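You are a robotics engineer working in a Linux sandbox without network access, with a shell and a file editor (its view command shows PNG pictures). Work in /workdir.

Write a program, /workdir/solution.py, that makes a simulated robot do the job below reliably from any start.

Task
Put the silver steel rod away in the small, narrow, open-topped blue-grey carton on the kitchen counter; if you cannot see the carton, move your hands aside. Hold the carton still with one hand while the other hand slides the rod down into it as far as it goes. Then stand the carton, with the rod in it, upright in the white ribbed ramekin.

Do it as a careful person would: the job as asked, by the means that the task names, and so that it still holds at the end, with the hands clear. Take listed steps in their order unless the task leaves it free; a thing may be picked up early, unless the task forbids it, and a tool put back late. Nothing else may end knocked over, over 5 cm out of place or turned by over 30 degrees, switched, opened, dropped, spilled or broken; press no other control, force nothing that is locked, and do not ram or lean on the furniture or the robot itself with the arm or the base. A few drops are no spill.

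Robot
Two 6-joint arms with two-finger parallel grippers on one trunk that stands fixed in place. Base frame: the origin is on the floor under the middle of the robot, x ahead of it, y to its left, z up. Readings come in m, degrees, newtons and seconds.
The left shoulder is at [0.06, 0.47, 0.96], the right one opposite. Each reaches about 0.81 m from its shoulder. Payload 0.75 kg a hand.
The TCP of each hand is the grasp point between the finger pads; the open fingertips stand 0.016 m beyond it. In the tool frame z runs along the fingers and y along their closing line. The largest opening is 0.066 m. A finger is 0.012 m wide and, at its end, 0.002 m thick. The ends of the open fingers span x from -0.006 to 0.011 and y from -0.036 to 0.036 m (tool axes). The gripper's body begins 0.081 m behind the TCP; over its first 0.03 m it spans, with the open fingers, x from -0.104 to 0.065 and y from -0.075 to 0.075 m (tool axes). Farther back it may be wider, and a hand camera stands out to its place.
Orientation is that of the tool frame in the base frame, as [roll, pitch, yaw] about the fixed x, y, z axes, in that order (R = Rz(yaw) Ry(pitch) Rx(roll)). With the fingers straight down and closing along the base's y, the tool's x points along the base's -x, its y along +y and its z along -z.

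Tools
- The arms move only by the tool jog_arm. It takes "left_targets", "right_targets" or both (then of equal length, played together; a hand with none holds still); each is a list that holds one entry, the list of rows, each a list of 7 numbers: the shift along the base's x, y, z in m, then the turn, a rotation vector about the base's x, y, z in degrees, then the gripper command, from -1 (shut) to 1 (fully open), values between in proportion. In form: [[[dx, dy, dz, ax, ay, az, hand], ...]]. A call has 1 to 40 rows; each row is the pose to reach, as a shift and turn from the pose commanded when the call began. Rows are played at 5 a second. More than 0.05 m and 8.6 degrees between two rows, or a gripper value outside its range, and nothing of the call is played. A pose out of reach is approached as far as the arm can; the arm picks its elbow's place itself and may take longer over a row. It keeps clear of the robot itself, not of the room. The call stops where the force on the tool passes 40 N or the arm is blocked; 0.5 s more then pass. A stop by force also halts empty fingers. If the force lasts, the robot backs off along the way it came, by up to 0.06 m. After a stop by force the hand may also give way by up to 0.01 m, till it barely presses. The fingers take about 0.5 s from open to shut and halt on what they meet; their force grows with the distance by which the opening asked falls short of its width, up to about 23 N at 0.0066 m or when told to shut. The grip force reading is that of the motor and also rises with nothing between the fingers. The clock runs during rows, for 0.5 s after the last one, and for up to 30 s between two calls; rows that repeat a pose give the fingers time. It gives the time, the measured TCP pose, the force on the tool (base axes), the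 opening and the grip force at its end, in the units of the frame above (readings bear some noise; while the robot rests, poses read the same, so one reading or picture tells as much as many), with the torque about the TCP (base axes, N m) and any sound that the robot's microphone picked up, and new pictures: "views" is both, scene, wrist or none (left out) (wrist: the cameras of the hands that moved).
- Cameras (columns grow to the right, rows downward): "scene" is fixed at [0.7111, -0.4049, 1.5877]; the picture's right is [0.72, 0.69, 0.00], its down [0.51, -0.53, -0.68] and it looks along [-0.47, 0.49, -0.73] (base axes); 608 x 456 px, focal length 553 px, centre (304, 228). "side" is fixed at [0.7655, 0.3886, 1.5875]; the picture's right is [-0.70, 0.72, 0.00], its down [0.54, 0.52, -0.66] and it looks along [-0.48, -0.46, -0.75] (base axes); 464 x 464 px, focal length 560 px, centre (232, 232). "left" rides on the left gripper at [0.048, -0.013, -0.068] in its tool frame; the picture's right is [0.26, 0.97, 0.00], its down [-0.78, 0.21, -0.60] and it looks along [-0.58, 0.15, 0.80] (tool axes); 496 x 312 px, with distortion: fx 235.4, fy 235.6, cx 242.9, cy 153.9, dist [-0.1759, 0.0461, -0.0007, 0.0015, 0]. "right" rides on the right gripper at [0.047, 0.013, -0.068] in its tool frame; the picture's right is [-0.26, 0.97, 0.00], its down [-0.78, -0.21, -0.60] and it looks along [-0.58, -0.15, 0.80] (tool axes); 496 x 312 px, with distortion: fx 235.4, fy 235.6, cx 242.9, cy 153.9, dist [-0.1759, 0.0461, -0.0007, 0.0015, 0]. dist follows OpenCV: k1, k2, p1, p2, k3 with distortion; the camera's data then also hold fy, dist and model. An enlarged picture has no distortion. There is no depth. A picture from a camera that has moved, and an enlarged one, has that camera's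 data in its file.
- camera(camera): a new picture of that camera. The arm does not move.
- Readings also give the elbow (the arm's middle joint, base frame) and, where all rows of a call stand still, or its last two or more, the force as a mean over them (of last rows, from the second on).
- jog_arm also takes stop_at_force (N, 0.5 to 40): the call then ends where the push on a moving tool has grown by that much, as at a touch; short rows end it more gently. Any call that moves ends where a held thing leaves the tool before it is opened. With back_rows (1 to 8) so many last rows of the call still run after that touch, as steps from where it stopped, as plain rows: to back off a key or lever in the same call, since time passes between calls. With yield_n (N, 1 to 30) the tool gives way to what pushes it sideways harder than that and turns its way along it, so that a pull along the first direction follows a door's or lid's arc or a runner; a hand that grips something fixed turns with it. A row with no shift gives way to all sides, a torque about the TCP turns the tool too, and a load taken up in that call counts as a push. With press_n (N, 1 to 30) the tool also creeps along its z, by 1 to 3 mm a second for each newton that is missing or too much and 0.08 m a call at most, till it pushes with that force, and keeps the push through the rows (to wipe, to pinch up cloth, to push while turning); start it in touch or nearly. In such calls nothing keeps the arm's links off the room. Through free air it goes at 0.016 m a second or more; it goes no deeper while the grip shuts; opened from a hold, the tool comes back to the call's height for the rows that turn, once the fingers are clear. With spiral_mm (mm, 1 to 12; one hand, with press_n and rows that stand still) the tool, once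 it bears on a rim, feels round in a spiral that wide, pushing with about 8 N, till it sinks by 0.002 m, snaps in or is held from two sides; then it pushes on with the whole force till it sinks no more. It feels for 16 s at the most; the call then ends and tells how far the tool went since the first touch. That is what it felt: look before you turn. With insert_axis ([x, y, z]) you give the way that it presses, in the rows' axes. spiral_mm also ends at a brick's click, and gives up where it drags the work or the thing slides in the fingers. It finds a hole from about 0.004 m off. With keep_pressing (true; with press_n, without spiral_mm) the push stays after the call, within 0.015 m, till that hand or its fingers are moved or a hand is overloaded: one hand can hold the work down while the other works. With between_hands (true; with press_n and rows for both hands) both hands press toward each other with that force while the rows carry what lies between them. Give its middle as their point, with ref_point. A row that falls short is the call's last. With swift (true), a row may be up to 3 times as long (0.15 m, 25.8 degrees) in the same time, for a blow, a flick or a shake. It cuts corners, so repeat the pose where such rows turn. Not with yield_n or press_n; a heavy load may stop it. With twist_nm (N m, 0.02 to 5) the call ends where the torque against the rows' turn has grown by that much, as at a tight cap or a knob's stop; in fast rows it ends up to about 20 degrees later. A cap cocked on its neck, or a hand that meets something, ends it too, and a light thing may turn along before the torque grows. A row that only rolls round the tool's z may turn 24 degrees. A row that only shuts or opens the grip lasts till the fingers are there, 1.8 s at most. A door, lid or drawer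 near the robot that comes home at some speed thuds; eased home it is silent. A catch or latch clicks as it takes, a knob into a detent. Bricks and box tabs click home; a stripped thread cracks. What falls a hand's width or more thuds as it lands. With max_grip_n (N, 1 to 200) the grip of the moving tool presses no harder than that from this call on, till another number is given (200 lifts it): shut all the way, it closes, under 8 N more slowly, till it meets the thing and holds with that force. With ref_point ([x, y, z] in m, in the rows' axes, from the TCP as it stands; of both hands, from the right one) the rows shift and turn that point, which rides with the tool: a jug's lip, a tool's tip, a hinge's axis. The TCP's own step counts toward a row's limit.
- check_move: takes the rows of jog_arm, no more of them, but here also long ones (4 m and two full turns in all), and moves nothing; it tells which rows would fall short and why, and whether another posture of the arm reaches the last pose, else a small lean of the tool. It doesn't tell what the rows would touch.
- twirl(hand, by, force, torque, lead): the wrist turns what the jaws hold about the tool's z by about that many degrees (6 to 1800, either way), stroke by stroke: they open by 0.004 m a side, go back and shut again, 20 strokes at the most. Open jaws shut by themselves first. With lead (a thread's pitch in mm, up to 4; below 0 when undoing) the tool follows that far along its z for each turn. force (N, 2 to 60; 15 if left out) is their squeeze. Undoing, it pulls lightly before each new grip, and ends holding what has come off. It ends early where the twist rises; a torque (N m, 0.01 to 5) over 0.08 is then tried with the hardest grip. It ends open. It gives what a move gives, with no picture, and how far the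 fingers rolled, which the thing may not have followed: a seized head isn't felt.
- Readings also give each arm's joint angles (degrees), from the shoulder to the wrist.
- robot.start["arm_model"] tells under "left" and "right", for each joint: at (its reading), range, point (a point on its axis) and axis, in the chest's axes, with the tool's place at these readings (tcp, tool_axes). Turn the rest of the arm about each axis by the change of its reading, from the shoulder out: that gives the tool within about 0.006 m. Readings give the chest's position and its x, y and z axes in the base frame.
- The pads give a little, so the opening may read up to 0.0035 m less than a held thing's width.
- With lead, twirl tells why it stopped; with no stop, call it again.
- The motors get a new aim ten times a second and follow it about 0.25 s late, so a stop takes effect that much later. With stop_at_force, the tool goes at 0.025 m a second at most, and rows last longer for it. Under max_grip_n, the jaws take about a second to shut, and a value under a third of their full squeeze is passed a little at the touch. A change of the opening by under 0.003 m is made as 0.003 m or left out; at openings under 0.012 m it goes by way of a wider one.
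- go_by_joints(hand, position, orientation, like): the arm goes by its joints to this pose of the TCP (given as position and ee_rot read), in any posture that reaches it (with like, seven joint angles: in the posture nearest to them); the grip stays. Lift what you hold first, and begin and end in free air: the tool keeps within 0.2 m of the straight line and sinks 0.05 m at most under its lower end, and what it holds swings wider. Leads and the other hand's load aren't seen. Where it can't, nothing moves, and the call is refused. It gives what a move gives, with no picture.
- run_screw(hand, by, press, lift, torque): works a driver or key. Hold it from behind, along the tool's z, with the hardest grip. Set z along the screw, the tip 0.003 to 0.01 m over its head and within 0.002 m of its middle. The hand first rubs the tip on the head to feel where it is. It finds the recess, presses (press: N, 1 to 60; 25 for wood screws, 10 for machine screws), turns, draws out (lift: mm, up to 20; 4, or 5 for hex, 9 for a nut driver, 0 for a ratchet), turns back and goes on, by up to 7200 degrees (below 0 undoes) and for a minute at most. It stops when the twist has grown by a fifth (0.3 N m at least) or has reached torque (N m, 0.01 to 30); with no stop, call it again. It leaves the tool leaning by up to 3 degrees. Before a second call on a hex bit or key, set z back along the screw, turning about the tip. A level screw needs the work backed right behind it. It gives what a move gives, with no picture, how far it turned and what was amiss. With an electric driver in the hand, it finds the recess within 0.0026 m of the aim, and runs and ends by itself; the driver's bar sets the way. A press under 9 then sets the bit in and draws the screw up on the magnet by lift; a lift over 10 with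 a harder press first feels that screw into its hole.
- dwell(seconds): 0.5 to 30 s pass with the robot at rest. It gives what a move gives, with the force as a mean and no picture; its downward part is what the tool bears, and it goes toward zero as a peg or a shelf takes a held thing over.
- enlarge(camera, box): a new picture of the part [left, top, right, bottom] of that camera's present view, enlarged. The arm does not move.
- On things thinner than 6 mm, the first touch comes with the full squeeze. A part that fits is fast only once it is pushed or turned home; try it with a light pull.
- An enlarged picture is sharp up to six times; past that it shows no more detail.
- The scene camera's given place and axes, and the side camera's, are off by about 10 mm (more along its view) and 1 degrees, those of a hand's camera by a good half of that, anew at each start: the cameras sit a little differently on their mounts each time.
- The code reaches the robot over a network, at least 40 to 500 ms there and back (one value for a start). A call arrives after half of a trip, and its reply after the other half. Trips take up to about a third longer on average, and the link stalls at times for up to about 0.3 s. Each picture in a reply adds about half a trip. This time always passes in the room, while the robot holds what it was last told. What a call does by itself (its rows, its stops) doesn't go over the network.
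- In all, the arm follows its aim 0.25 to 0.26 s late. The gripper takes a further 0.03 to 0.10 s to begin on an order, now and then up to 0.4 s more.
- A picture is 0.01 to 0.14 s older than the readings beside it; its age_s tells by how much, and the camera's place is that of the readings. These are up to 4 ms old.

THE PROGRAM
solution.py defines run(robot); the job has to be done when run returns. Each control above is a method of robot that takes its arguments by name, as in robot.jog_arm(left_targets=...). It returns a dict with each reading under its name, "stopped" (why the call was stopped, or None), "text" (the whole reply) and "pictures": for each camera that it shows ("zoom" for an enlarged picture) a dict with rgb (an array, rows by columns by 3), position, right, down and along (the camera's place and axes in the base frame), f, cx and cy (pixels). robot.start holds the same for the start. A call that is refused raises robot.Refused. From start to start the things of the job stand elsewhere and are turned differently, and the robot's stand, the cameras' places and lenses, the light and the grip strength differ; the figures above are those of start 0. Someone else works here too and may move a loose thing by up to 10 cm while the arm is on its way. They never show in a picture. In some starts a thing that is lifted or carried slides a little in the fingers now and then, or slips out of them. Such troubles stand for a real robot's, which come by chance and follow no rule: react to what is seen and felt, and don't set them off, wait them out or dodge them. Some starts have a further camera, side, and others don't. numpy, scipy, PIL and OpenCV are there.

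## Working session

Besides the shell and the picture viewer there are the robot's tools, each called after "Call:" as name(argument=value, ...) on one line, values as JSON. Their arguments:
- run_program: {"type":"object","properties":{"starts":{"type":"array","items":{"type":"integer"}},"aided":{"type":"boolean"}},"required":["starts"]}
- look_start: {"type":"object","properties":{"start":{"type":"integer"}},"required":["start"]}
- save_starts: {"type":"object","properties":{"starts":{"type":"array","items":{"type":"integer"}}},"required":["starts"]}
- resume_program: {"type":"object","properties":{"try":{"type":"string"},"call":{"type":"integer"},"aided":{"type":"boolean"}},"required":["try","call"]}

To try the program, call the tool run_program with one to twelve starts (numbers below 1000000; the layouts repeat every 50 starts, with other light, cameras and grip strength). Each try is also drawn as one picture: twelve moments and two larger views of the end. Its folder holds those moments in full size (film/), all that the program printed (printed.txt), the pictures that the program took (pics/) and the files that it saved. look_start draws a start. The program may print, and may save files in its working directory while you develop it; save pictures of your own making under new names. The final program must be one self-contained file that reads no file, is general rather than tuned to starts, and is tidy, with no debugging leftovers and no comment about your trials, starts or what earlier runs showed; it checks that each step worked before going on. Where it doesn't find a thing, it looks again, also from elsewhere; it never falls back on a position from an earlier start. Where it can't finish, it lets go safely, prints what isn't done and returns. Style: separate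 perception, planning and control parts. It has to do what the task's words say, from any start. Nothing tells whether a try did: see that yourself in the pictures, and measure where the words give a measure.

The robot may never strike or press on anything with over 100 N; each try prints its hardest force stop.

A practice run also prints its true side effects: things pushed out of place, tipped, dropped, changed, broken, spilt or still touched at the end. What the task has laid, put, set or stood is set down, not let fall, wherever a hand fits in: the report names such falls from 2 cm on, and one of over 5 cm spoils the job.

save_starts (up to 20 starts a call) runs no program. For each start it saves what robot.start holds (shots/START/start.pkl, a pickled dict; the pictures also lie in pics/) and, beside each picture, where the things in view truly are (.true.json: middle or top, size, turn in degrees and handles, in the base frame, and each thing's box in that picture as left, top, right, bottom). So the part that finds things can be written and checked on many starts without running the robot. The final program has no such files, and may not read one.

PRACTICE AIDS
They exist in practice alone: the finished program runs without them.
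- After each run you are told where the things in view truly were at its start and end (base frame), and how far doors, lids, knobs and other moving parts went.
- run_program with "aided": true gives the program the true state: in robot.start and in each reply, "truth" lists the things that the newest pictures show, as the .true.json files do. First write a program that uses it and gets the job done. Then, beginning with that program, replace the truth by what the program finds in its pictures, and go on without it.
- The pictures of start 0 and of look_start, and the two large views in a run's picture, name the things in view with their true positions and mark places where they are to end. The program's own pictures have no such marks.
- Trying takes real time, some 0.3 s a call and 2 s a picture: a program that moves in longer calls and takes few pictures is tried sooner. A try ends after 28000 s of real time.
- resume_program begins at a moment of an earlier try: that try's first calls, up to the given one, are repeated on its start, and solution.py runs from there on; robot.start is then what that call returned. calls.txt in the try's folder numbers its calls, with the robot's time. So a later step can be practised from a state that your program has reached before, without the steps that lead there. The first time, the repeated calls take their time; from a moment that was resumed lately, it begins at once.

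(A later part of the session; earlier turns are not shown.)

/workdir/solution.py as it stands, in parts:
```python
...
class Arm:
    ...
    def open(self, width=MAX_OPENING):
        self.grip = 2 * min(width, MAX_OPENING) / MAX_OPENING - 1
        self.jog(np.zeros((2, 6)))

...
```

Call:
run_program(starts=[118,115,125,126,127,128], aided=true)

```text
start 118: the program ran to its end; ended at 381 s after 159 calls; force stops 0; side effects: none; picture: runs/030_start118/film.png
truly, at the start (base frame, m): eyelet setter middle [0.34, 0.25, 0.895], turned -90.0 degrees; open eyelet setter carton middle [0.475, 0.087, 0.925], turned 79.0 degrees; eyelet setters carton top [0.475, 0.087, 0.894], turned 79.0 degrees; ramekin middle [0.328, -0.01, 0.913], turned -58.0 degrees
truly, at the end (base frame, m): eyelet setter middle [0.325, -0.015, 0.961], turned 168.0 degrees; open eyelet setter carton middle [0.328, -0.01, 0.933], turned 85.0 degrees; eyelet setters carton top [0.328, -0.01, 0.902], turned 85.0 degrees; ramekin middle [0.328, -0.01, 0.913], turned -58.0 degrees; tea towel middle [0.518, -0.7, 0.893], its own corners [[0.404, -0.867, 0.891], [0.409, -0.865, 0.893], [0.408, -0.858, 0.894], [0.408, -0.854, 0.896]], 27% lying open
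380 s: The rod is in the carton, and the carton stands in the ramekin.

start 115: the program ran to its end; ended at 347 s after 169 calls; force stops 0; side effects: none; picture: runs/030_start115/film.png
truly, at the start (base frame, m): eyelet setter middle [0.34, 0.2, 0.895], turned -90.0 degrees; open eyelet setter carton middle [0.41, -0.013, 0.925], turned -140.0 degrees; eyelet setters carton top [0.41, -0.013, 0.894], turned -140.0 degrees; ramekin middle [0.477, -0.251, 0.913], turned -63.0 degrees
truly, at the end (base frame, m): eyelet setter middle [0.47, -0.254, 0.962], turned 116.0 degrees; open eyelet setter carton middle [0.476, -0.251, 0.933], turned -180.0 degrees; eyelet setters carton top [0.476, -0.251, 0.902], turned -180.0 degrees; ramekin middle [0.477, -0.251, 0.913], turned -63.0 degrees; tea towel middle [0.518, -0.75, 0.893], its own corners [[0.404, -0.917, 0.891], [0.409, -0.915, 0.893], [0.408, -0.909, 0.894], [0.408, -0.904, 0.896]], 27% lying open
347 s: The rod is in the carton, and the carton stands in the ramekin.

start 125: the program ran to its end; ended at 755 s after 385 calls; force stops 0; side effects: none; picture: runs/030_start125/film.png
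truly, at the start (base frame, m): eyelet setter middle [0.34, 0.15, 0.895], turned -90.0 degrees; open eyelet setter carton middle [0.461, 0.164, 0.925], turned 176.0 degrees; eyelet setters carton top [0.461, 0.164, 0.894], turned 176.0 degrees; ramekin middle [0.533, -0.148, 0.913], turned 124.0 degrees; glue bottle middle [0.65, -0.45, 0.977], turned -90.0 degrees
truly, at the end (base frame, m): eyelet setter middle [0.538, -0.151, 0.96], turned -169.0 degrees; open eyelet setter carton middle [0.532, -0.15, 0.933], turned -180.0 degrees; eyelet setters carton top [0.532, -0.15, 0.902], turned -180.0 degrees; ramekin middle [0.533, -0.148, 0.913], turned 124.0 degrees; tea towel middle [0.518, -0.8, 0.893], its own corners [[0.404, -0.967, 0.891], [0.409, -0.965, 0.893], [0.408, -0.958, 0.894], [0.408, -0.954, 0.896]], 27% lying open
232 s: Trouble: the rod is not where it was seen before.
417 s: Trouble: the left arm was stopped: stopped in row 10 (left hand): the held thing left the tool; the commanded pose is now the measured one.
605 s: Trouble: the right arm was stopped: stopped in row 7 (right hand): the held thing left the tool; the commanded pose is now the measured one.
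755 s: The rod is in the carton, and the carton stands in the ramekin.

start 126: the program ran to its end; ended at 413 s after 208 calls; force stops 0; side effects: none; picture: runs/030_start126/film.png
truly, at the start (base frame, m): eyelet setter middle [0.34, 0.2, 0.895], turned -90.0 degrees; open eyelet setter carton middle [0.461, 0.026, 0.925], turned -1.0 degrees; eyelet setters carton top [0.461, 0.026, 0.894], turned -1.0 degrees; ramekin middle [0.306, -0.157, 0.913], turned 163.0 degrees
truly, at the end (base frame, m): eyelet setter middle [0.313, -0.151, 0.962], turned -37.0 degrees; open eyelet setter carton middle [0.307, -0.155, 0.933], turned 23.0 degrees; eyelet setters carton top [0.307, -0.155, 0.902], turned 23.0 degrees; ramekin middle [0.306, -0.157, 0.913], turned 163.0 degrees; tea towel middle [0.518, -0.75, 0.893], its own corners [[0.404, -0.917, 0.891], [0.409, -0.915, 0.893], [0.408, -0.908, 0.894], [0.408, -0.904, 0.896]], 27% lying open
161 s: Trouble: the rod is not where it was seen before.
413 s: The rod is in the carton, and the carton stands in the ramekin.

start 127: the program ran to its end; ended at 503 s after 261 calls; force stops 0; side effects: none; picture: runs/030_start127/film.png
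truly, at the start (base frame, m): eyelet setter middle [0.34, 0.2, 0.895], turned -90.0 degrees; open eyelet setter carton middle [0.356, 0.15, 0.925], turned 18.0 degrees; eyelet setters carton top [0.356, 0.15, 0.894], turned 18.0 degrees; ramekin middle [0.55, -0.232, 0.913], turned -175.0 degrees
truly, at the end (base frame, m): eyelet setter middle [0.553, -0.237, 0.96], turned -135.0 degrees; open eyelet setter carton middle [0.55, -0.233, 0.933], turned 144.0 degrees; eyelet setters carton top [0.55, -0.233, 0.902], turned 144.0 degrees; ramekin middle [0.55, -0.232, 0.913], turned -175.0 degrees; tea towel middle [0.518, -0.75, 0.893], its own corners [[0.404, -0.917, 0.891], [0.409, -0.915, 0.893], [0.408, -0.908, 0.894], [0.408, -0.904, 0.896]], 27% lying open
truly, parts that move: left beige cupboard door turns from 0 (shut) to 100 (open) degrees: 0 at the start, 0 to 0 on the way, 0 at the end
310 s: Trouble: the right arm was stopped: stopped in row 6 (right hand): the held thing left the tool; the commanded pose is now the measured one.
503 s: The rod is in the carton, and the carton stands in the ramekin.

start 128: the program ran to its end; ended at 427 s after 193 calls; force stops 0; side effects: none; picture: runs/030_start128/film.png
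truly, at the start (base frame, m): eyelet setter middle [0.39, 0.15, 0.895], turned -90.0 degrees; open eyelet setter carton middle [0.375, 0.045, 0.925], turned 151.0 degrees; eyelet setters carton top [0.375, 0.045, 0.894], turned 151.0 degrees; ramekin middle [0.344, -0.26, 0.913], turned 54.0 degrees
truly, at the end (base frame, m): eyelet setter middle [0.344, -0.268, 0.962], turned 170.0 degrees; open eyelet setter carton middle [0.343, -0.261, 0.933], turned 84.0 degrees; eyelet setters carton top [0.343, -0.261, 0.902], turned 84.0 degrees; ramekin middle [0.344, -0.26, 0.913], turned 54.0 degrees
426 s: The rod is in the carton, and the carton stands in the ramekin.
```

```bash
cd /workdir; for r in runs/030_*; do echo $r; grep -A9 '> insert' $r/dbg.txt | grep 'left at' | head -4 | sed -E 's/  +/ /g; s/\[ /[/g; s/ \]/]/g' | cut -c1-150; done; python dev/t73.py | tail -5
```

```text
runs/030_start115
 173.2 #75 left at [0.3712 0.2027 0.9381] miss [0.8 -0.2 1.7] [-0. -0.3 0.] F [3.4, -2.8, -0.2] w 0.0099 q [-41. -65. 85. -0. 70. -41.]
 190.0 #81 left at [0.4485 0.1194 0.9364] miss [-0.5 0.7 -1.7] [-0.5 1. -0.1] F [0.8, -0.6, -1.1] w 0.0099 q [-42. -42. 48. -1. 85. 79.]
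 200.2 #84 left at [0.4349 0.0341 1.0799] miss [1.7 -1.8 -0.3] [0.4 -0. 1.2] F [-3.9, 2.5, -2.4] w 0.0101 q [-29. -37. 48. -88. 90. 101.]
 201.9 #85 left at [0.4324 0.0362 1.0802] miss [-0.7 0.3 0.1] [-0.2 0.2 -0.] F [-3.7, 1.2, -1.0] w 0.0101 q [-29. -37. 48. -89. 91. 101.]
runs/030_start118
 206.8 #78 left at [0.3675 0.2502 0.9376] miss [-0.5 -0.3 1.3] [-0.1 0.1 0.2] F [0.1, 0.0, -2.1] w 0.01 q [-35. -71. 93. -0. 68. -35.]
 224.7 #84 left at [0.5005 0.2053 0.9382] miss [-1.6 0.2 0.6] [-1. 0.9 0.1] F [-8.6, 4.8, -5.4] w 0.01 q [-31. -45. 52. -1. 83. 75.]
 235.8 #87 left at [0.4858 0.1362 1.0798] miss [1.7 -1.3 -0.7] [0.1 0.4 1.] F [-1.6, 0.3, -3.0] w 0.01 q [-16. -46. 66. -91. 88. 109.]
 237.7 #88 left at [0.483 0.137 1.0808] miss [-1. -0.5 0.3] [0.2 -0.1 -0.] F [-13.0, 4.0, -4.1] w 0.01 q [-16. -46. 65. -90. 89. 109.]
runs/030_start125
 407.2 #204 left at [0.3908 0.075 0.9327] miss [0.6 -1.1 -3.9] [0.2 0.2 -0.] F [4.3, -5.0, -1.4] w 0.0099 q [-50. -44. 52. -0. 83. -91.]
 416.6 #208 left at [0.4201 0.1029 0.9328] miss [-50.7 -45.2 0.1] [0.3 1. 93.1] F [4.7, -3.9, 3.2] w 0.0 q [-45. -44. 52. -0. 83. -33.]
 421.4 #211 left at [0.4217 0.1012 0.9772] miss [1. -1.7 -0.5] [-0.1 -0.1 -0.1] F [2.0, -1.5, 0.4] w 0.0279 q [-45. -45. 44. -0. 91. -33.]
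 523.0 #262 left at [0.426 0.0973 0.9294] miss [0.1 0.6 -8.2] [0.6 0.4 -0.] F [17.7, -17.3, 2.7] w 0.0099 q [-46. -42. 49. 0. 84. -39.]
runs/030_start126
 272.6 #128 left at [0.4274 0.2398 0.938] miss [0.6 -0.6 0.9] [-0.2 -0.2 -0.] F [2.1, -2.0, -1.2] w 0.0099 q [-32. -61. 79. 0. 72. -12.]
 283.8 #133 left at [0.4646 0.1127 0.937] miss [0.7 0.2 -0.9] [-0.4 0.9 -0.] F [-6.0, 5.4, -3.7] w 0.0099 q [-41. -38. 40. -1. 88. 64.]
 293.8 #136 left at [0.4821 0.0728 1.0807] miss [2. -0.3 -0.9] [-0. 0.4 1.3] F [5.8, -1.3, -1.4] w 0.0099 q [-23. -43. 60. -93. 81. 107.]
 295.4 #137 left at [0.4797 0.0729 1.0817] miss [-0.4 -0.2 0.1] [-0.1 -0. -0.1] F [2.1, -0.7, -1.7] w 0.0099 q [-23. -42. 59. -92. 82. 107.]
runs/030_start127
 236.4 #114 left at [0.3691 0.2023 0.9376] miss [1.7 -1.4 0.3] [0. -0.1 -0.1] F [7.2, -6.8, 1.0] w 0.0099 q [-41. -66. 85. 0. 70. -42.]
 252.5 #120 left at [0.4868 0.1313 0.938] miss [-0.4 -0.4 0.4] [-0.3 0.8 -0.2] F [-13.5, 10.1, -7.2] w 0.0099 q [-38. -36. 37. -1. 90. 67.]
 262.6 #123 left at [0.4694 0.0635 1.0804] miss [0.3 -0.6 0.5] [-0.2 0.5 0.8] F [1.0, -0.7, -3.1] w 0.0099 q [-25. -44. 62. -93. 80. 109.]
 264.2 #124 left at [0.4681 0.0637 1.0805] miss [-1. -0.4 0.6] [0. -0.1 0.1] F [-8.8, 5.4, -3.7] w 0.0099 q [-25. -44. 61. -93. 80. 109.]
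runs/030_start128
 258.9 #111 left at [0.4203 0.1526 0.9339] miss [0.3 -0.2 -3.4] [0.2 0.3 0.1] F [3.8, -3.8, -2.7] w 0.0101 q [-41. -52. 65. 0. 78. -42.]
 276.5 #117 left at [0.4815 0.1562 0.9332] miss [-1.3 -1.4 -0.7] [-0.6 1.2 -0.2] F [0.2, -1.4, -1.6] w 0.0101 q [-36. -42. 47. -1. 85. 69.]
 287.3 #120 left at [0.4655 0.0885 1.0801] miss [0.6 -1.4 1.6] [0.1 0.4 1.1] F [-4.0, 1.7, -2.5] w 0.0101 q [-22. -47. 67. -93. 82. 110.]
 289.1 #121 left at [0.4651 0.0899 1.0788] miss [0.2 -0. 0.2] [-0. 0.1 0.1] F [-2.5, 1.3, -1.6] w 0.0101 q [-22. -46. 67. -93. 83. 110.]
029_start118    rod    t+14.1 [0.406 0.089 1.039] LOST?
030_start125    rod    t+12.1 [0.42  0.103 0.933] -> [0.39 0.1 ] d [-27.  -2.] front 0.25
030_start125    rod    t+84.5 [0.461 0.007 1.014] -> [ 0.46 -0.01] d [ -4. -21.] front 0.25
030_start127    rod    t+75.5 [0.455 0.01  0.999] -> [ 0.45 -0.07] d [ -6. -75.] front 0.25
110
```

Call:
run_program(starts=[129,130,131,132,133,134,135,136], aided=true)

```text
start 129: the program ran to its end; ended at 550 s after 252 calls; force stops 0; side effects: none; picture: runs/031_start129/film.png
truly, at the start (base frame, m): eyelet setter middle [0.39, 0.15, 0.895], turned -90.0 degrees; open eyelet setter carton middle [0.627, 0.066, 0.925], turned -169.0 degrees; eyelet setters carton top [0.627, 0.066, 0.894], turned -169.0 degrees; ramekin middle [0.367, -0.261, 0.913], turned -64.0 degrees
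truly, at the end (base frame, m): eyelet setter middle [0.367, -0.256, 0.962], turned 93.0 degrees; open eyelet setter carton middle [0.364, -0.262, 0.933], turned 84.0 degrees; eyelet setters carton top [0.364, -0.262, 0.902], turned 84.0 degrees; ramekin middle [0.367, -0.261, 0.913], turned -64.0 degrees
270 s: Trouble: the rod is not where it was seen before.
549 s: The rod is in the carton, and the carton stands in the ramekin.

start 130: the program ran to its end; ended at 597 s after 301 calls; force stops 0; side effects: none; picture: runs/031_start130/film.png
truly, at the start (base frame, m): eyelet setter middle [0.34, 0.15, 0.895], turned -90.0 degrees; open eyelet setter carton middle [0.444, 0.066, 0.925], turned 156.0 degrees; eyelet setters carton top [0.444, 0.066, 0.894], turned 156.0 degrees; ramekin middle [0.479, -0.142, 0.913], turned 20.0 degrees
truly, at the end (base frame, m): eyelet setter middle [0.475, -0.15, 0.962], turned -65.0 degrees; open eyelet setter carton middle [0.479, -0.144, 0.933], turned 72.0 degrees; eyelet setters carton top [0.479, -0.144, 0.902], turned 72.0 degrees; ramekin middle [0.479, -0.142, 0.913], turned 20.0 degrees; tea towel middle [0.518, -0.8, 0.893], its own corners [[0.404, -0.967, 0.891], [0.409, -0.965, 0.893], [0.408, -0.958, 0.894], [0.408, -0.954, 0.896]], 27% lying open
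230 s: Trouble: the rod is not where it was seen before.
349 s: Trouble: the left arm was stopped: stopped in row 14 (left hand): the held thing left the tool; the commanded pose is now the measured one.
596 s: The rod is in the carton, and the carton stands in the ramekin.

start 131: the program ran to its end; ended at 572 s after 266 calls; force stops 0; side effects: none; picture: runs/031_start131/film.png
truly, at the start (base frame, m): eyelet setter middle [0.34, 0.15, 0.895], turned -90.0 degrees; open eyelet setter carton middle [0.317, 0.011, 0.925], turned -55.0 degrees; eyelet setters carton top [0.317, 0.011, 0.894], turned -55.0 degrees; ramekin middle [0.552, -0.146, 0.913], turned -137.0 degrees
truly, at the end (base frame, m): eyelet setter middle [0.554, -0.153, 0.962], turned -24.0 degrees; open eyelet setter carton middle [0.553, -0.146, 0.933], turned -84.0 degrees; eyelet setters carton top [0.553, -0.146, 0.902], turned -84.0 degrees; ramekin middle [0.552, -0.146, 0.913], turned -137.0 degrees; tea towel middle [0.518, -0.8, 0.893], its own corners [[0.404, -0.967, 0.891], [0.409, -0.965, 0.893], [0.408, -0.958, 0.894], [0.408, -0.954, 0.896]], 27% lying open
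194 s: Trouble: the left arm was stopped: stopped in row 7 (left hand): the held thing left the tool; the commanded pose is now the measured one.
306 s: Trouble: the left arm was stopped: stopped in row 7 (left hand): the held thing left the tool; the commanded pose is now the measured one.
571 s: The rod is in the carton, and the carton stands in the ramekin.

start 132: the program ran to its end; ended at 368 s after 191 calls; force stops 0; side effects: none; picture: runs/031_start132/film.png
truly, at the start (base frame, m): eyelet setter middle [0.44, 0.25, 0.895], turned -90.0 degrees; open eyelet setter carton middle [0.641, 0.15, 0.925], turned 65.0 degrees; eyelet setters carton top [0.641, 0.15, 0.894], turned 65.0 degrees; ramekin middle [0.431, -0.07, 0.913], turned -155.0 degrees
truly, at the end (base frame, m): eyelet setter middle [0.433, -0.067, 0.962], turned -178.0 degrees; open eyelet setter carton middle [0.433, -0.075, 0.933], turned 108.0 degrees; eyelet setters carton top [0.433, -0.075, 0.902], turned 108.0 degrees; ramekin middle [0.431, -0.07, 0.913], turned -155.0 degrees
368 s: The rod is in the carton, and the carton stands in the ramekin.

start 133: the program ran to its end; ended at 456 s after 198 calls; force stops 0; side effects: none; picture: runs/031_start133/film.png
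truly, at the start (base frame, m): eyelet setter middle [0.44, 0.25, 0.895], turned -90.0 degrees; open eyelet setter carton middle [0.536, 0.22, 0.925], turned 169.0 degrees; eyelet setters carton top [0.536, 0.22, 0.894], turned 169.0 degrees; ramekin middle [0.487, -0.203, 0.913], turned -138.0 degrees
truly, at the end (base frame, m): eyelet setter middle [0.485, -0.21, 0.961], turned 170.0 degrees; open eyelet setter carton middle [0.488, -0.204, 0.933], turned 83.0 degrees; eyelet setters carton top [0.488, -0.204, 0.902], turned 83.0 degrees; ramekin middle [0.487, -0.203, 0.913], turned -138.0 degrees
455 s: The rod is in the carton, and the carton stands in the ramekin.

start 134: the program ran to its end; ended at 393 s after 201 calls; force stops 0; side effects: none; picture: runs/031_start134/film.png
truly, at the start (base frame, m): eyelet setter middle [0.39, 0.2, 0.895], turned -90.0 degrees; open eyelet setter carton middle [0.606, 0.061, 0.925], turned -24.0 degrees; eyelet setters carton top [0.606, 0.061, 0.894], turned -24.0 degrees; ramekin middle [0.522, -0.146, 0.913], turned 67.0 degrees
truly, at the end (base frame, m): eyelet setter middle [0.519, -0.154, 0.961], turned 166.0 degrees; open eyelet setter carton middle [0.521, -0.148, 0.933], turned -96.0 degrees; eyelet setters carton top [0.521, -0.148, 0.902], turned -96.0 degrees; ramekin middle [0.522, -0.146, 0.913], turned 67.0 degrees
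393 s: The rod is in the carton, and the carton stands in the ramekin.

start 135: the program ran to its end; ended at 476 s after 244 calls; force stops 0; side effects: none; picture: runs/031_start135/film.png
truly, at the start (base frame, m): eyelet setter middle [0.39, 0.15, 0.895], turned -90.0 degrees; open eyelet setter carton middle [0.582, 0.108, 0.925], turned -18.0 degrees; eyelet setters carton top [0.582, 0.108, 0.894], turned -18.0 degrees; ramekin middle [0.37, -0.273, 0.913], turned -48.0 degrees
truly, at the end (base frame, m): eyelet setter middle [0.369, -0.268, 0.962], turned 178.0 degrees; open eyelet setter carton middle [0.37, -0.275, 0.933], turned -96.0 degrees; eyelet setters carton top [0.371, -0.275, 0.902], turned -96.0 degrees; ramekin middle [0.37, -0.273, 0.913], turned -48.0 degrees; tea towel middle [0.568, -0.8, 0.893], its own corners [[0.454, -0.967, 0.891], [0.459, -0.965, 0.893], [0.458, -0.958, 0.894], [0.458, -0.954, 0.896]], 27% lying open
230 s: Trouble: the rod is not where it was seen before.
476 s: The rod is in the carton, and the carton stands in the ramekin.

start 136: the program ran to its end; ended at 1068 s after 500 calls; force stops 0; side effects: none; picture: runs/031_start136/film.png
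truly, at the start (base frame, m): eyelet setter middle [0.44, 0.2, 0.895], turned -90.0 degrees; open eyelet setter carton middle [0.481, 0.053, 0.925], turned -94.0 degrees; eyelet setters carton top [0.481, 0.053, 0.894], turned -94.0 degrees; ramekin middle [0.513, -0.226, 0.913], turned 23.0 degrees
truly, at the end (base frame, m): eyelet setter middle [0.516, -0.225, 0.96], turned -148.0 degrees; open eyelet setter carton middle [0.512, -0.229, 0.933], turned -121.0 degrees; eyelet setters carton top [0.511, -0.229, 0.902], turned -121.0 degrees; ramekin middle [0.513, -0.226, 0.913], turned 24.0 degrees
truly, parts that move: left beige cupboard door turns from 0 (shut) to 100 (open) degrees: 0 at the start, 0 to 0 on the way, 0 at the end
179 s: Trouble: the left arm was stopped: stopped in row 6 (left hand): the held thing left the tool; the commanded pose is now the measured one.
282 s: Trouble: the rod is not where it was seen before.
395 s: Trouble: the left arm was stopped: stopped in row 6 (left hand): the held thing left the tool; the commanded pose is now the measured one.
519 s: Trouble: the left arm was stopped: stopped in row 11 (left hand): the held thing left the tool; the commanded pose is now the measured one.
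718 s: Trouble: the right arm was stopped: stopped in row 8 (right hand): the held thing left the tool; the commanded pose is now the measured one.
884 s: Trouble: the right arm was stopped: stopped in row 10 (right hand): the held thing left the tool; the commanded pose is now the measured one.
1068 s: The rod is in the carton, and the carton stands in the ramekin.
```

```bash
cd /workdir && cat build.sh && ./build.sh final && wc -l solution.py && awk 'length>120' solution.py | wc -l && python -c "import ast;ast.parse(open('solution.py').read())" && grep -n -i -E "debug|devlog|trial|start [0-9]|run [0-9]|TODO|pickle|open\(|imwrite|truth" solution.py
```

```text
#!/bin/bash
cd /workdir
cat src/p1_geometry.py src/p2a_calib.py src/p2b_things.py src/p3_planning.py src/p4_control.py src/p5_job.py > solution.py
[ "$1" = final ] || cat dev/devlog.py >> solution.py
python -c "import ast;ast.parse(open('solution.py').read())" && wc -l solution.py
1870 solution.py
1870 solution.py
0
1426:    def open(self, width=MAX_OPENING):
1533:                arm.open()
1679:        arm.open(grasp.opening)
1709:            arm.open(width + 0.008)
1710:            arm.open(width + PLAY)
```

```bash
cd /workdir && sed -n 1,420p solution.py
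```

```text
"""Put the steel rod into its carton and stand the carton in the ramekin.

The arms' readings are off by some degrees, so the robot first calibrates itself: it matches
the counter's grain between the scene camera and the hand cameras. Things are then located by
fitting their shapes to the pictures. The right hand holds the carton, the left slides the rod
in, and the right carries both to the ramekin. After any mishap it looks again and replans.

Poses are 4 x 4 matrices in the base frame; lengths are in metres.
"""
from contextlib import suppress
from copy import copy
from dataclasses import dataclass, field, replace
from functools import cached_property
from itertools import islice, product

import cv2
import numpy as np
from scipy.optimize import least_squares
from scipy.spatial.distance import cdist
from scipy.spatial.transform import Rotation

# ======================================================================================
# Geometry and kinematics
# ======================================================================================

COUNTER_Z = 0.89
# Carton frame: origin in the middle of its base, x along its wide side, z toward its mouth.
CARTON_SIZE = np.array([0.032, 0.022, 0.070])
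CARTON_LIP, CARTON_FLOOR, CARTON_STRIPE = 0.0017, 0.004, (0.0450, 0.0474)
CARTON_DEPTH = CARTON_SIZE[2] - CARTON_FLOOR
# Rod frame: origin at its blunt head, z toward its tapered tip.
ROD_LENGTH, ROD_RADIUS = 0.120, 0.0055
ROD_PROFILE = ([0, 0.062, 0.066, 0.108, 0.120], [0.0055, 0.0055, 0.0042, 0.0042, 0.0026])  # radius along it
RAMEKIN_RADIUS, RAMEKIN_MOUTH, RAMEKIN_FOOT = 0.0445, 0.040, 0.042
RAMEKIN_HEIGHT, RAMEKIN_FLOOR = 0.046, 0.008

HANDS = ("left", "right")
SHOULDER = {"left": np.array([0.06, 0.47, 0.96]), "right": np.array([0.06, -0.47, 0.96])}
UPPER_ARM, FOREARM, WRIST_TO_TCP = 0.3059, 0.3, 0.2
FINGERTIP, MAX_OPENING = 0.016, 0.066
PAD = np.array([0.004, 0, 0.009])  # where the fingers pinch, in the tool frame
LINE_OF_SIGHT = np.array([-0.3, 0, 1])  # from the TCP, in the tool frame: where the hand's camera sees best
WRIST_TO_TOOL = np.array([[0.0, 0, 1], [0, 1, 0], [-1, 0, 0]])
X, Y, UP = np.eye(3)


def unit(v):
    return v / np.linalg.norm(v, axis=-1, keepdims=True)


def turn(axis, angle):
    """Rotation matrix about the x, y or z axis (0, 1 or 2), by an angle in radians."""
    i, j = (axis + 1) % 3, (axis + 2) % 3
    matrix = np.eye(3)
    matrix[i, i] = matrix[j, j] = np.cos(angle)
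    matrix[j, i], matrix[i, j] = np.sin(angle), -np.sin(angle)
    return matrix


def frame(position=(0, 0, 0), axes=np.eye(3)):
    pose = np.eye(4)
    pose[:3, :3], pose[:3, 3] = axes, position
    return pose


def twist(steps):
    """Poses from steps of six numbers: a shift and a rotation vector."""
    steps = np.asarray(steps, float)
    poses = np.broadcast_to(np.eye(4), steps.shape[:-1] + (4, 4)).copy()
    poses[..., :3, :3] = Rotation.from_rotvec(steps[..., 3:]).as_matrix()
    poses[..., :3, 3] = steps[..., :3]
    return poses


def difference(start, end):
    """Shift and rotation vector, in base axes, that lead from one pose to another."""
    return end[:3, 3] - start[:3, 3], Rotation.from_matrix(end[:3, :3] @ start[:3, :3].T).as_rotvec()


def blend(start, end, share):
    shift, rotation = difference(start, end)
    axes = Rotation.from_rotvec(share * rotation).as_matrix() @ start[:3, :3]
    return frame(start[:3, 3] + share * shift, axes)


def shifted(pose, shift):
    return frame(pose[:3, 3] + shift, pose[:3, :3])


def place(pose, points):
    """Points given in the frame of a pose, in base coordinates."""
    return np.asarray(points) @ pose[:3, :3].T + pose[:3, 3]


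def heading_of(direction):
    return np.degrees(np.arctan2(direction[1], direction[0]))


def tilt_of(pose):
    return np.degrees(np.arccos(np.clip(pose[2, 2], -1, 1)))


def standing(position, yaw):
    return frame(position, turn(2, np.radians(yaw)))


def tool_pose(position, heading, pitch):
    """Fingers that point toward `heading`, `pitch` degrees below level, and close level."""
    return frame(position, turn(2, np.radians(heading)) @ turn(1, np.radians(pitch)) @ WRIST_TO_TOOL)


def forward(hand, joints):
    """Tool pose for the joints: base, shoulder, elbow, forearm roll, wrist pitch, wrist roll."""
    upper = turn(2, joints[0]) @ turn(1, joints[1])
    fore = upper @ turn(1, joints[2])
    wrist = fore @ turn(0, joints[3]) @ turn(1, joints[4]) @ turn(0, joints[5])
    position = SHOULDER[hand] + UPPER_ARM * upper[:, 0] + FOREARM * fore[:, 0] + WRIST_TO_TCP * wrist[:, 0]
    return frame(position, wrist @ WRIST_TO_TOOL)


def inverse(hand, pose):
    """Joints for a tool pose, with the elbow up. Out of reach, the elbow comes out straight."""
    reach = pose[:3, 3] - WRIST_TO_TCP * pose[:3, 2] - SHOULDER[hand]
    span = np.linalg.norm(reach)
    base = np.arctan2(reach[1], reach[0])
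    rise = np.arccos(np.clip((span ** 2 + UPPER_ARM ** 2 - FOREARM ** 2) / (2 * span * UPPER_ARM), -1, 1))
    shoulder = -np.arcsin(reach[2] / span) - rise
    elbow = np.arccos(np.clip((span ** 2 - UPPER_ARM ** 2 - FOREARM ** 2) / (2 * UPPER_ARM * FOREARM), -1, 1))
    m = (turn(2, base) @ turn(1, shoulder + elbow)).T @ pose[:3, :3] @ WRIST_TO_TOOL.T
    return np.array([base, shoulder, elbow, np.arctan2(m[1, 0], -m[2, 0]),
                     np.arccos(np.clip(m[0, 0], -1, 1)), np.arctan2(m[0, 1], m[0, 2])])


def read_pose(reply, hand):
    axes = Rotation.from_euler("xyz", reply[f"{hand}_ee_rot"], degrees=True).as_matrix()
    return frame(reply[f"{hand}_position"], axes)


# Bodies are rows of (x, y, z, radius): balls that together cover a thing.

def balls(start, end, count):
    return np.linspace(start, end, count)


def placed(pose, body):
    return np.column_stack([place(pose, body[:, :3]), body[:, 3]])


def joined(*bodies):
    return np.vstack([np.zeros((0, 4))] + [body for body in bodies if body is not None])


CARTON_BODY = joined(*(balls([x, 0, 0.012, 0.012], [x, 0, 0.060, 0.012], 5) for x in (-0.006, 0.006)))
ROD_BODY = balls([0, 0, ROD_RADIUS, ROD_RADIUS], [0, 0, ROD_LENGTH - ROD_RADIUS, ROD_RADIUS], 12)
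RAMEKIN_BODY = np.array([[0.040 * np.cos(a), 0.040 * np.sin(a), z, 0.006]
                         for a in np.radians(np.arange(0, 360, 15)) for z in (0.008, 0.019, 0.030, 0.040)])
FINGER_BODY = np.vstack([np.stack([balls([0.002, 0.003, 0.011, 0.004], [-0.015, 0.017, -0.054, 0.012], 7),
                                   balls([0.006, 0.003, 0.011, 0.004], [0.017, 0.017, -0.054, 0.012], 7)],
                                  1).reshape(-1, 4), [0, 0.017, -0.068, 0.018]])
PALM_BODY = joined(balls([0, -0.057, -0.088, 0.023], [0, 0.057, -0.088, 0.023], 6),
                   balls([-0.045, 0, -0.112, 0.020], [-0.087, 0, -0.113, 0.030], 2),
                   balls([0.030, 0, -0.086, 0.016], [0.048, 0, -0.080, 0.021], 2),
                   balls([-0.008, 0, -0.125, 0.033], [0, 0, -0.200, 0.038], 3))
FINGER_BALLS, FINGERTIP_BALLS = 2 * len(FINGER_BODY), 12


def arm_body(hand, joints, opening):
    """Fingers, palm and forearm in base coordinates, in order from the fingertips back."""
    tool = forward(hand, joints)
    finger = FINGER_BODY + [0, opening / 2, 0, 0]
    fingers = np.stack([finger, finger * [1, -1, 1, 1]], 1).reshape(-1, 4)
    elbow = SHOULDER[hand] + UPPER_ARM * (turn(2, joints[0]) @ turn(1, joints[1]))[:, 0]
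    wrist = place(tool, -WRIST_TO_TCP * UP)
    return joined(placed(tool, joined(fingers, PALM_BODY)), balls([*wrist, 0.04], [*elbow, 0.04], 7)[1:])


def height_of(body):
    """How far a body's lowest point is above the counter."""
    return (body[:, 2] - body[:, 3]).min(initial=np.inf) - COUNTER_Z


def gap(body, others):
    """Least distance between the surfaces of two bodies."""
    if not len(others):
        return np.inf
    return (cdist(body[:, :3], others[:, :3]) - body[:, 3:] - others[:, 3]).min()


# ======================================================================================
# Perception: pictures and self-calibration
# ======================================================================================

class View:
    """A picture and its camera, whose frame has x to the right, y down and z along the view."""

    def __init__(self, picture, name, arms):
        self.name = name
        self.arms = arms  # each arm's joint readings and opening at that moment
        self.rgb = picture["rgb"]
        self.focal = np.array([picture["f"], picture.get("fy", picture["f"])])
        self.centre = np.array([picture["cx"], picture["cy"]]) - 0.5
        self.distortion = np.array(picture.get("dist", np.zeros(5)), float)
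        axes = np.column_stack([picture["right"], picture["down"], picture["along"]])
        self.told = frame(picture["position"], Rotation.from_matrix(axes).as_matrix())
        self.pose = self.told
        self.hidden_by = joined()  # body of whatever may stand in the way
        self.tint = 0.0  # blueness of the counter as this camera renders it
        self._features = {}

    def hide(self, body):
        self.hidden_by = body
        self.__dict__.pop("_range", None)

    def behind(self, body):
        """The same view with something more standing in the way."""
        view = copy(self)
        view.hide(joined(self.hidden_by, body + [0, 0, 0, 0.0015]))
        return view

    def local(self, points):
        return (points - self.pose[:3, 3]) @ self.pose[:3, :3]

    def project(self, points):
        local = self.local(points)
        depth = np.maximum(local[..., 2], 1e-3)
        x, y = local[..., 0] / depth, local[..., 1] / depth
        if self.distortion.any():
            k1, k2, p1, p2, _ = self.distortion
            r2 = np.minimum(x * x + y * y, 4)
            radial = 1 + k1 * r2 + k2 * r2 * r2
            x, y = (x * radial + 2 * p1 * x * y + p2 * (r2 + 2 * x * x),
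                    y * radial + 2 * p2 * x * y + p1 * (r2 + 2 * y * y))
        return np.stack([x, y], -1) * self.focal + self.centre

    def rays(self, pixels):
        """Unit directions, in the camera's frame, through the pixels."""
        matrix = np.array([[self.focal[0], 0, self.centre[0]], [0, self.focal[1], self.centre[1]], [0, 0, 1]])
        flat = cv2.undistortPoints(np.asarray(pixels, float).reshape(-1, 1, 2), matrix, self.distortion)[:, 0]
        return unit(np.column_stack([flat, np.ones(len(flat))]))

    def inside(self, pixels, margin=1):
        size = np.array(self.rgb.shape[1::-1])
        return ((pixels >= margin) & (pixels <= size - 1 - margin)).all(-1)

    @cached_property
    def _range(self):
        """For every fourth pixel, how far the view is free."""
        rows, cols = self.rgb.shape[:2]
        pixels = np.stack(np.meshgrid(np.arange(0, cols + 3, 4), np.arange(0, rows + 3, 4)), -1)
        centres = self.local(self.hidden_by[:, :3])
        along = self.rays(pixels) @ centres.T
        hit = ((centres ** 2).sum(1) - along ** 2 < self.hidden_by[:, 3] ** 2) & (along > 0)
        return np.where(hit, along, 9).min(1, initial=9).reshape(pixels.shape[:2])

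    def sees(self, points):
        pixels, local = self.project(points), self.local(points)
        inside = self.inside(pixels, 2) & (local[..., 2] > 0.01)
        cells = np.rint(np.where(inside[..., None], pixels, 0) / 4).astype(int)
        return inside & (np.linalg.norm(local, axis=-1) < self._range[cells[..., 1], cells[..., 0]])

    def scale(self, point):
        """Pixels per metre at a point."""
        return self.focal[0] / np.linalg.norm(self.local(point))

    def features(self, softness):
        """The picture's features, blurred by about so many pixels."""
        level = max(0, round(2 * np.log2(softness / 0.7)))
        if 0 not in self._features:
            self._features[0] = features_of(self.rgb, self.tint)
        if level not in self._features:
            self._features[level] = blur(self._features[0], 0.7 * 2 ** (level / 2))
        return self._features[level]


def on_plane(camera, rays, height=COUNTER_Z):
    """Where rays of a camera meet a level plane."""
    directions = rays @ camera[:3, :3].T
    return camera[:3, 3] + directions * ((height - camera[2, 3]) / directions[:, 2])[:, None]


def sample(image, pixels):
    """Interpolated values of an image at an array of pixel positions."""
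    flat = pixels.reshape(-1, pixels.shape[-2], 2).astype(np.float32)
    values = [cv2.remap(image, part, None, cv2.INTER_LINEAR, borderMode=cv2.BORDER_REPLICATE)
              for part in np.array_split(flat, len(flat) // 30000 + 1)]
    return np.concatenate(values).reshape(pixels.shape[:-1] + image.shape[2:])


def blur(image, sigma):
    return cv2.GaussianBlur(image, (0, 0), sigma)


def brightness(rgb):
    return np.log(cv2.cvtColor(rgb, cv2.COLOR_RGB2GRAY).astype(np.float32) + 10)


def blueness(rgb):
    smooth = blur(rgb.astype(np.float32), 0.8) + 10
    return np.log(smooth[..., 2] / smooth[..., 0])


def features_of(rgb, tint):
    """Per pixel: the direction of lines, as cosine and sine of twice its angle, blueness and busyness."""
    grey = 16 * np.sqrt(blur(rgb.astype(np.float32), 0.8).mean(2) + 4)
    across, down = cv2.Scharr(grey, -1, 1, 0) / 32, cv2.Scharr(grey, -1, 0, 1) / 32
    energy = across ** 2 + down ** 2
    norm = energy + 0.5 * blur(energy, 3) + 1.5
    blue = np.clip((blueness(rgb) - tint) / 0.3, -0.3, 1)
    return np.dstack([(down ** 2 - across ** 2) / norm, -2 * across * down / norm, blue, energy / norm])


MAP_STEP = 0.001
MAP_POINTS = np.stack(np.meshgrid(np.arange(0.2, 0.95, MAP_STEP), np.arange(-0.65, 0.6, MAP_STEP),
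                                  [COUNTER_Z], indexing="ij"), -1)[:, :, 0].astype(np.float32)


def grain_map(view):
    """The counter's grain as seen from straight above, and where the view shows any."""
    pixels = cv2.resize(np.float32(view.project(MAP_POINTS[2::5, 2::5])), None, fx=5, fy=5)
    top = sample(brightness(view.rgb), pixels)
    seen = view.inside(pixels) & (top > np.log(50))
    grain = blur(top, 1.2) - blur(top, 4)
    return seen * grain / (np.sqrt(blur(grain * grain, 6)) + 0.01), seen


def match_grain(view, reference, search, half=14):
    """Pairs of counter points: where the view puts a patch of grain and where the reference has it."""
    grain, seen = grain_map(view)
    usable = cv2.erode(seen.astype(np.uint8), np.ones((2 * half + 1,) * 2, np.uint8)) & reference[1]
    wide = half + search
    cells = np.argwhere(usable[wide:-wide:20, wide:-wide:20]) * 20 + wide
    distance = np.linalg.norm(MAP_POINTS[tuple(cells.T)] - view.pose[:3, 3], axis=1)
    pairs = []
    for i, j in cells[np.argsort(distance)[:250]]:
        scores = cv2.matchTemplate(reference[0][i - wide:i + wide + 1, j - wide:j + wide + 1],
                                   grain[i - half:i + half + 1, j - half:j + half + 1], cv2.TM_CCOEFF_NORMED)
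        _, best, _, (col, row) = cv2.minMaxLoc(scores)
        if best > 0.4 and 0 < row < 2 * search and 0 < col < 2 * search:
            fine = [0.5 * (a - b) / (a - 2 * best + b - 1e-9)
                    for a, b in (scores[[row - 1, row + 1], col], scores[row, [col - 1, col + 1]])]
            shift = MAP_STEP * np.array([row + fine[0] - search, col + fine[1] - search, 0])
            pairs.append([MAP_POINTS[i, j], MAP_POINTS[i, j] + shift])
    return np.array(pairs).reshape(-1, 2, 3)


def register(view, reference):
    """Rays of the view and the points of the reference that they show, or None."""
    for search, tolerance in ((55, 2.5), (8, 1.2), (4, 1.0)):
        pairs = match_grain(view, reference, search)
        if len(pairs) < 8:
            return None
        _, agree = cv2.findHomography(*(pairs[:, k, :2] / MAP_STEP for k in (0, 1)), cv2.RANSAC,
                                      tolerance, maxIters=5000)
        if agree is None or agree.sum() < 8:
            return None
        pairs = pairs[agree[:, 0] > 0]
        rays, points = unit(view.local(pairs[:, 0])), pairs[:, 1]

        def misfit(step):
            miss = on_plane(view.pose @ twist(step), rays) - points
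            return np.r_[miss[:, :2].ravel() / MAP_STEP, 20 * step[:3], 5 * step[3:]]

        view.pose = view.pose @ twist(least_squares(misfit, np.zeros(6), loss="soft_l1").x)
    if len(pairs) < 30:
        return None
    some = np.linspace(0, len(rays) - 1, min(len(rays), 50)).astype(int)
    return rays[some], points[some]


class Calibration:
    """The errors of the scene camera's pose and of each arm's joint zeros and camera mount."""

    SCENE_SPREAD = [0.010] * 3 + [0.012] * 3
    ARM_SPREAD = [0.015, 0.01, 0.01, 0.05, 0.05, 0.05] + [0.006] * 6
    SPREAD = np.array(SCENE_SPREAD + 2 * ARM_SPREAD)
    FIRST = {"left": 6, "right": 18}
    RAY_NOISE = 0.004

    def __init__(self):
        self.errors = np.zeros(len(self.SPREAD))
        self.matches = []
        self.tints = {}

    def joint_errors(self, hand):
        return self.errors[self.FIRST[hand]:][:6]

    def camera_pose(self, view):
        if view.name not in HANDS:
            return view.told @ twist(self.errors[:6])
        joints = view.arms[view.name][0]
        mount = np.linalg.solve(forward(view.name, joints), view.told)
        mount = mount @ twist(self.errors[self.FIRST[view.name] + 6:][:6])
        return forward(view.name, joints + self.joint_errors(view.name)) @ mount

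    def apply(self, view):
        """Give a view its true pose, its tint and the arms that stand in its way."""
        view.pose, view.tint = self.camera_pose(view), self.tints.get(view.name, 0.0)
        bodies = {hand: arm_body(hand, joints + self.joint_errors(hand), opening)
                  for hand, (joints, opening) in view.arms.items()}
        view.hide(joined(*(body[:FINGER_BALLS] if hand == view.name else body for hand, body in bodies.items())))
        return view

    def learn(self, scene, views):
        """Match hand views to a scene view and fit all errors to every match so far."""
        reference = grain_map(scene)
        for view in views:
            match = register(view, reference)
            if match is not None:
                self.matches.append((view, match[0], unit(scene.local(match[1]))))

        def misfit(errors):
            self.errors = errors
            scene_pose, misses = self.camera_pose(scene), [errors / self.SPREAD]
            for view, rays, scene_rays in self.matches:
                seen = place(np.linalg.inv(self.camera_pose(view)), on_plane(scene_pose, scene_rays))
                misses.append((unit(seen) - rays).ravel() / self.RAY_NOISE)
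            return np.concatenate(misses)

        self.errors = least_squares(misfit, self.errors, x_scale=self.SPREAD).x
        counter, blues = MAP_POINTS[200:500:10, 350:950:10], {}
```

Call:
run_program(starts=[40,41,42,43,44], aided=false)

```text
start 40: the program ran to its end; ended at 454 s after 214 calls; force stops 0; side effects: none; picture: runs/032_start40/film.png
truly, at the start (base frame, m): eyelet setter middle [0.34, 0.2, 0.895], turned -90.0 degrees; open eyelet setter carton middle [0.512, -0.044, 0.925], turned -27.0 degrees; eyelet setters carton top [0.512, -0.044, 0.894], turned -27.0 degrees; ramekin middle [0.462, -0.29, 0.913], turned -61.0 degrees
truly, at the end (base frame, m): eyelet setter middle [0.465, -0.297, 0.962], turned -7.0 degrees; open eyelet setter carton middle [0.461, -0.291, 0.933], turned -37.0 degrees; eyelet setters carton top [0.461, -0.291, 0.902], turned -37.0 degrees; ramekin middle [0.462, -0.29, 0.913], turned -61.0 degrees; tea towel middle [0.518, -0.75, 0.893], its own corners [[0.404, -0.917, 0.891], [0.409, -0.915, 0.893], [0.408, -0.908, 0.894], [0.408, -0.904, 0.896]], 27% lying open
Trouble: the rod is not where it was seen before.
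The rod is in the carton, and the carton stands in the ramekin.

start 41: the program ran to its end; ended at 380 s after 207 calls; force stops 0; side effects: none; picture: runs/032_start41/film.png
truly, at the start (base frame, m): eyelet setter middle [0.34, 0.2, 0.895], turned -90.0 degrees; open eyelet setter carton middle [0.455, 0.227, 0.925], turned 32.0 degrees; eyelet setters carton top [0.455, 0.227, 0.894], turned 32.0 degrees; ramekin middle [0.518, -0.118, 0.913], turned -10.0 degrees; glue bottle middle [0.65, -0.4, 0.977], turned -90.0 degrees; tea towel middle [0.518, -0.75, 0.893], its own corners [[0.404, -0.917, 0.891], [0.409, -0.915, 0.893], [0.408, -0.908, 0.894], [0.408, -0.904, 0.896]], 27% lying open
truly, at the end (base frame, m): eyelet setter middle [0.515, -0.127, 0.961], turned 174.0 degrees; open eyelet setter carton middle [0.518, -0.121, 0.933], turned 84.0 degrees; eyelet setters carton top [0.518, -0.121, 0.902], turned 84.0 degrees; ramekin middle [0.518, -0.118, 0.913], turned -10.0 degrees; tea towel middle [0.518, -0.75, 0.893], its own corners [[0.404, -0.917, 0.891], [0.409, -0.915, 0.893], [0.408, -0.908, 0.894], [0.408, -0.904, 0.896]], 27% lying open
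truly, parts that move: left beige cupboard door turns from 0 (shut) to 100 (open) degrees: 0 at the start, 0 to 0 on the way, 0 at the end
The rod is in the carton, and the carton stands in the ramekin.

start 42: the program ran to its end; ended at 397 s after 195 calls; force stops 0; side effects: none; picture: runs/032_start42/film.png
truly, at the start (base frame, m): eyelet setter middle [0.39, 0.2, 0.895], turned -90.0 degrees; open eyelet setter carton middle [0.582, -0.021, 0.925], turned -22.0 degrees; eyelet setters carton top [0.582, -0.021, 0.894], turned -22.0 degrees; ramekin middle [0.539, -0.183, 0.913], turned 128.0 degrees
truly, at the end (base frame, m): eyelet setter middle [0.538, -0.19, 0.961], turned 176.0 degrees; open eyelet setter carton middle [0.54, -0.184, 0.933], turned -95.0 degrees; eyelet setters carton top [0.54, -0.184, 0.902], turned -95.0 degrees; ramekin middle [0.539, -0.183, 0.913], turned 129.0 degrees; tea towel middle [0.568, -0.75, 0.893], its own corners [[0.454, -0.917, 0.891], [0.459, -0.915, 0.893], [0.458, -0.909, 0.894], [0.458, -0.904, 0.896]], 27% lying open
The rod is in the carton, and the carton stands in the ramekin.

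start 43: the program ran to its end; ended at 607 s after 312 calls; force stops 0; side effects: none; picture: runs/032_start43/film.png
truly, at the start (base frame, m): eyelet setter middle [0.39, 0.2, 0.895], turned -90.0 degrees; open eyelet setter carton middle [0.607, 0.052, 0.925], turned 155.0 degrees; eyelet setters carton top [0.607, 0.052, 0.894], turned 155.0 degrees; ramekin middle [0.522, -0.202, 0.913], turned -91.0 degrees
truly, at the end (base frame, m): eyelet setter middle [0.522, -0.194, 0.962], turned 147.0 degrees; open eyelet setter carton middle [0.523, -0.201, 0.933], turned 73.0 degrees; eyelet setters carton top [0.523, -0.201, 0.902], turned 73.0 degrees; ramekin middle [0.522, -0.202, 0.913], turned -91.0 degrees; tea towel middle [0.568, -0.75, 0.893], its own corners [[0.454, -0.917, 0.891], [0.459, -0.915, 0.893], [0.458, -0.909, 0.894], [0.458, -0.904, 0.896]], 27% lying open
truly, parts that move: left beige cupboard door turns from 0 (shut) to 100 (open) degrees: 0 at the start, 0 to 0 on the way, 0 at the end
Trouble: the left arm was stopped: stopped in row 5 (left hand): the held thing left the tool; the commanded pose is now the measured one.
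Trouble: the left arm was stopped: stopped in row 11 (left hand): the held thing left the tool; the commanded pose is now the measured one.
The rod is in the carton, and the carton stands in the ramekin.

start 44: the program ran to its end; ended at 419 s after 201 calls; force stops 0; side effects: none; picture: runs/032_start44/film.png
truly, at the start (base frame, m): eyelet setter middle [0.39, 0.25, 0.895], turned -90.0 degrees; open eyelet setter carton middle [0.513, 0.125, 0.925], turned 51.0 degrees; eyelet setters carton top [0.513, 0.125, 0.894], turned 51.0 degrees; ramekin middle [0.386, -0.171, 0.913], turned -9.0 degrees
truly, at the end (base frame, m): eyelet setter middle [0.38, -0.18, 0.961], turned 167.0 degrees; open eyelet setter carton middle [0.383, -0.175, 0.933], turned 86.0 degrees; eyelet setters carton top [0.383, -0.175, 0.902], turned 86.0 degrees; ramekin middle [0.386, -0.171, 0.913], turned -9.0 degrees; tea towel middle [0.568, -0.7, 0.893], its own corners [[0.454, -0.867, 0.891], [0.459, -0.865, 0.893], [0.458, -0.859, 0.894], [0.458, -0.854, 0.896]], 27% lying open
The rod is in the carton, and the carton stands in the ramekin.
```

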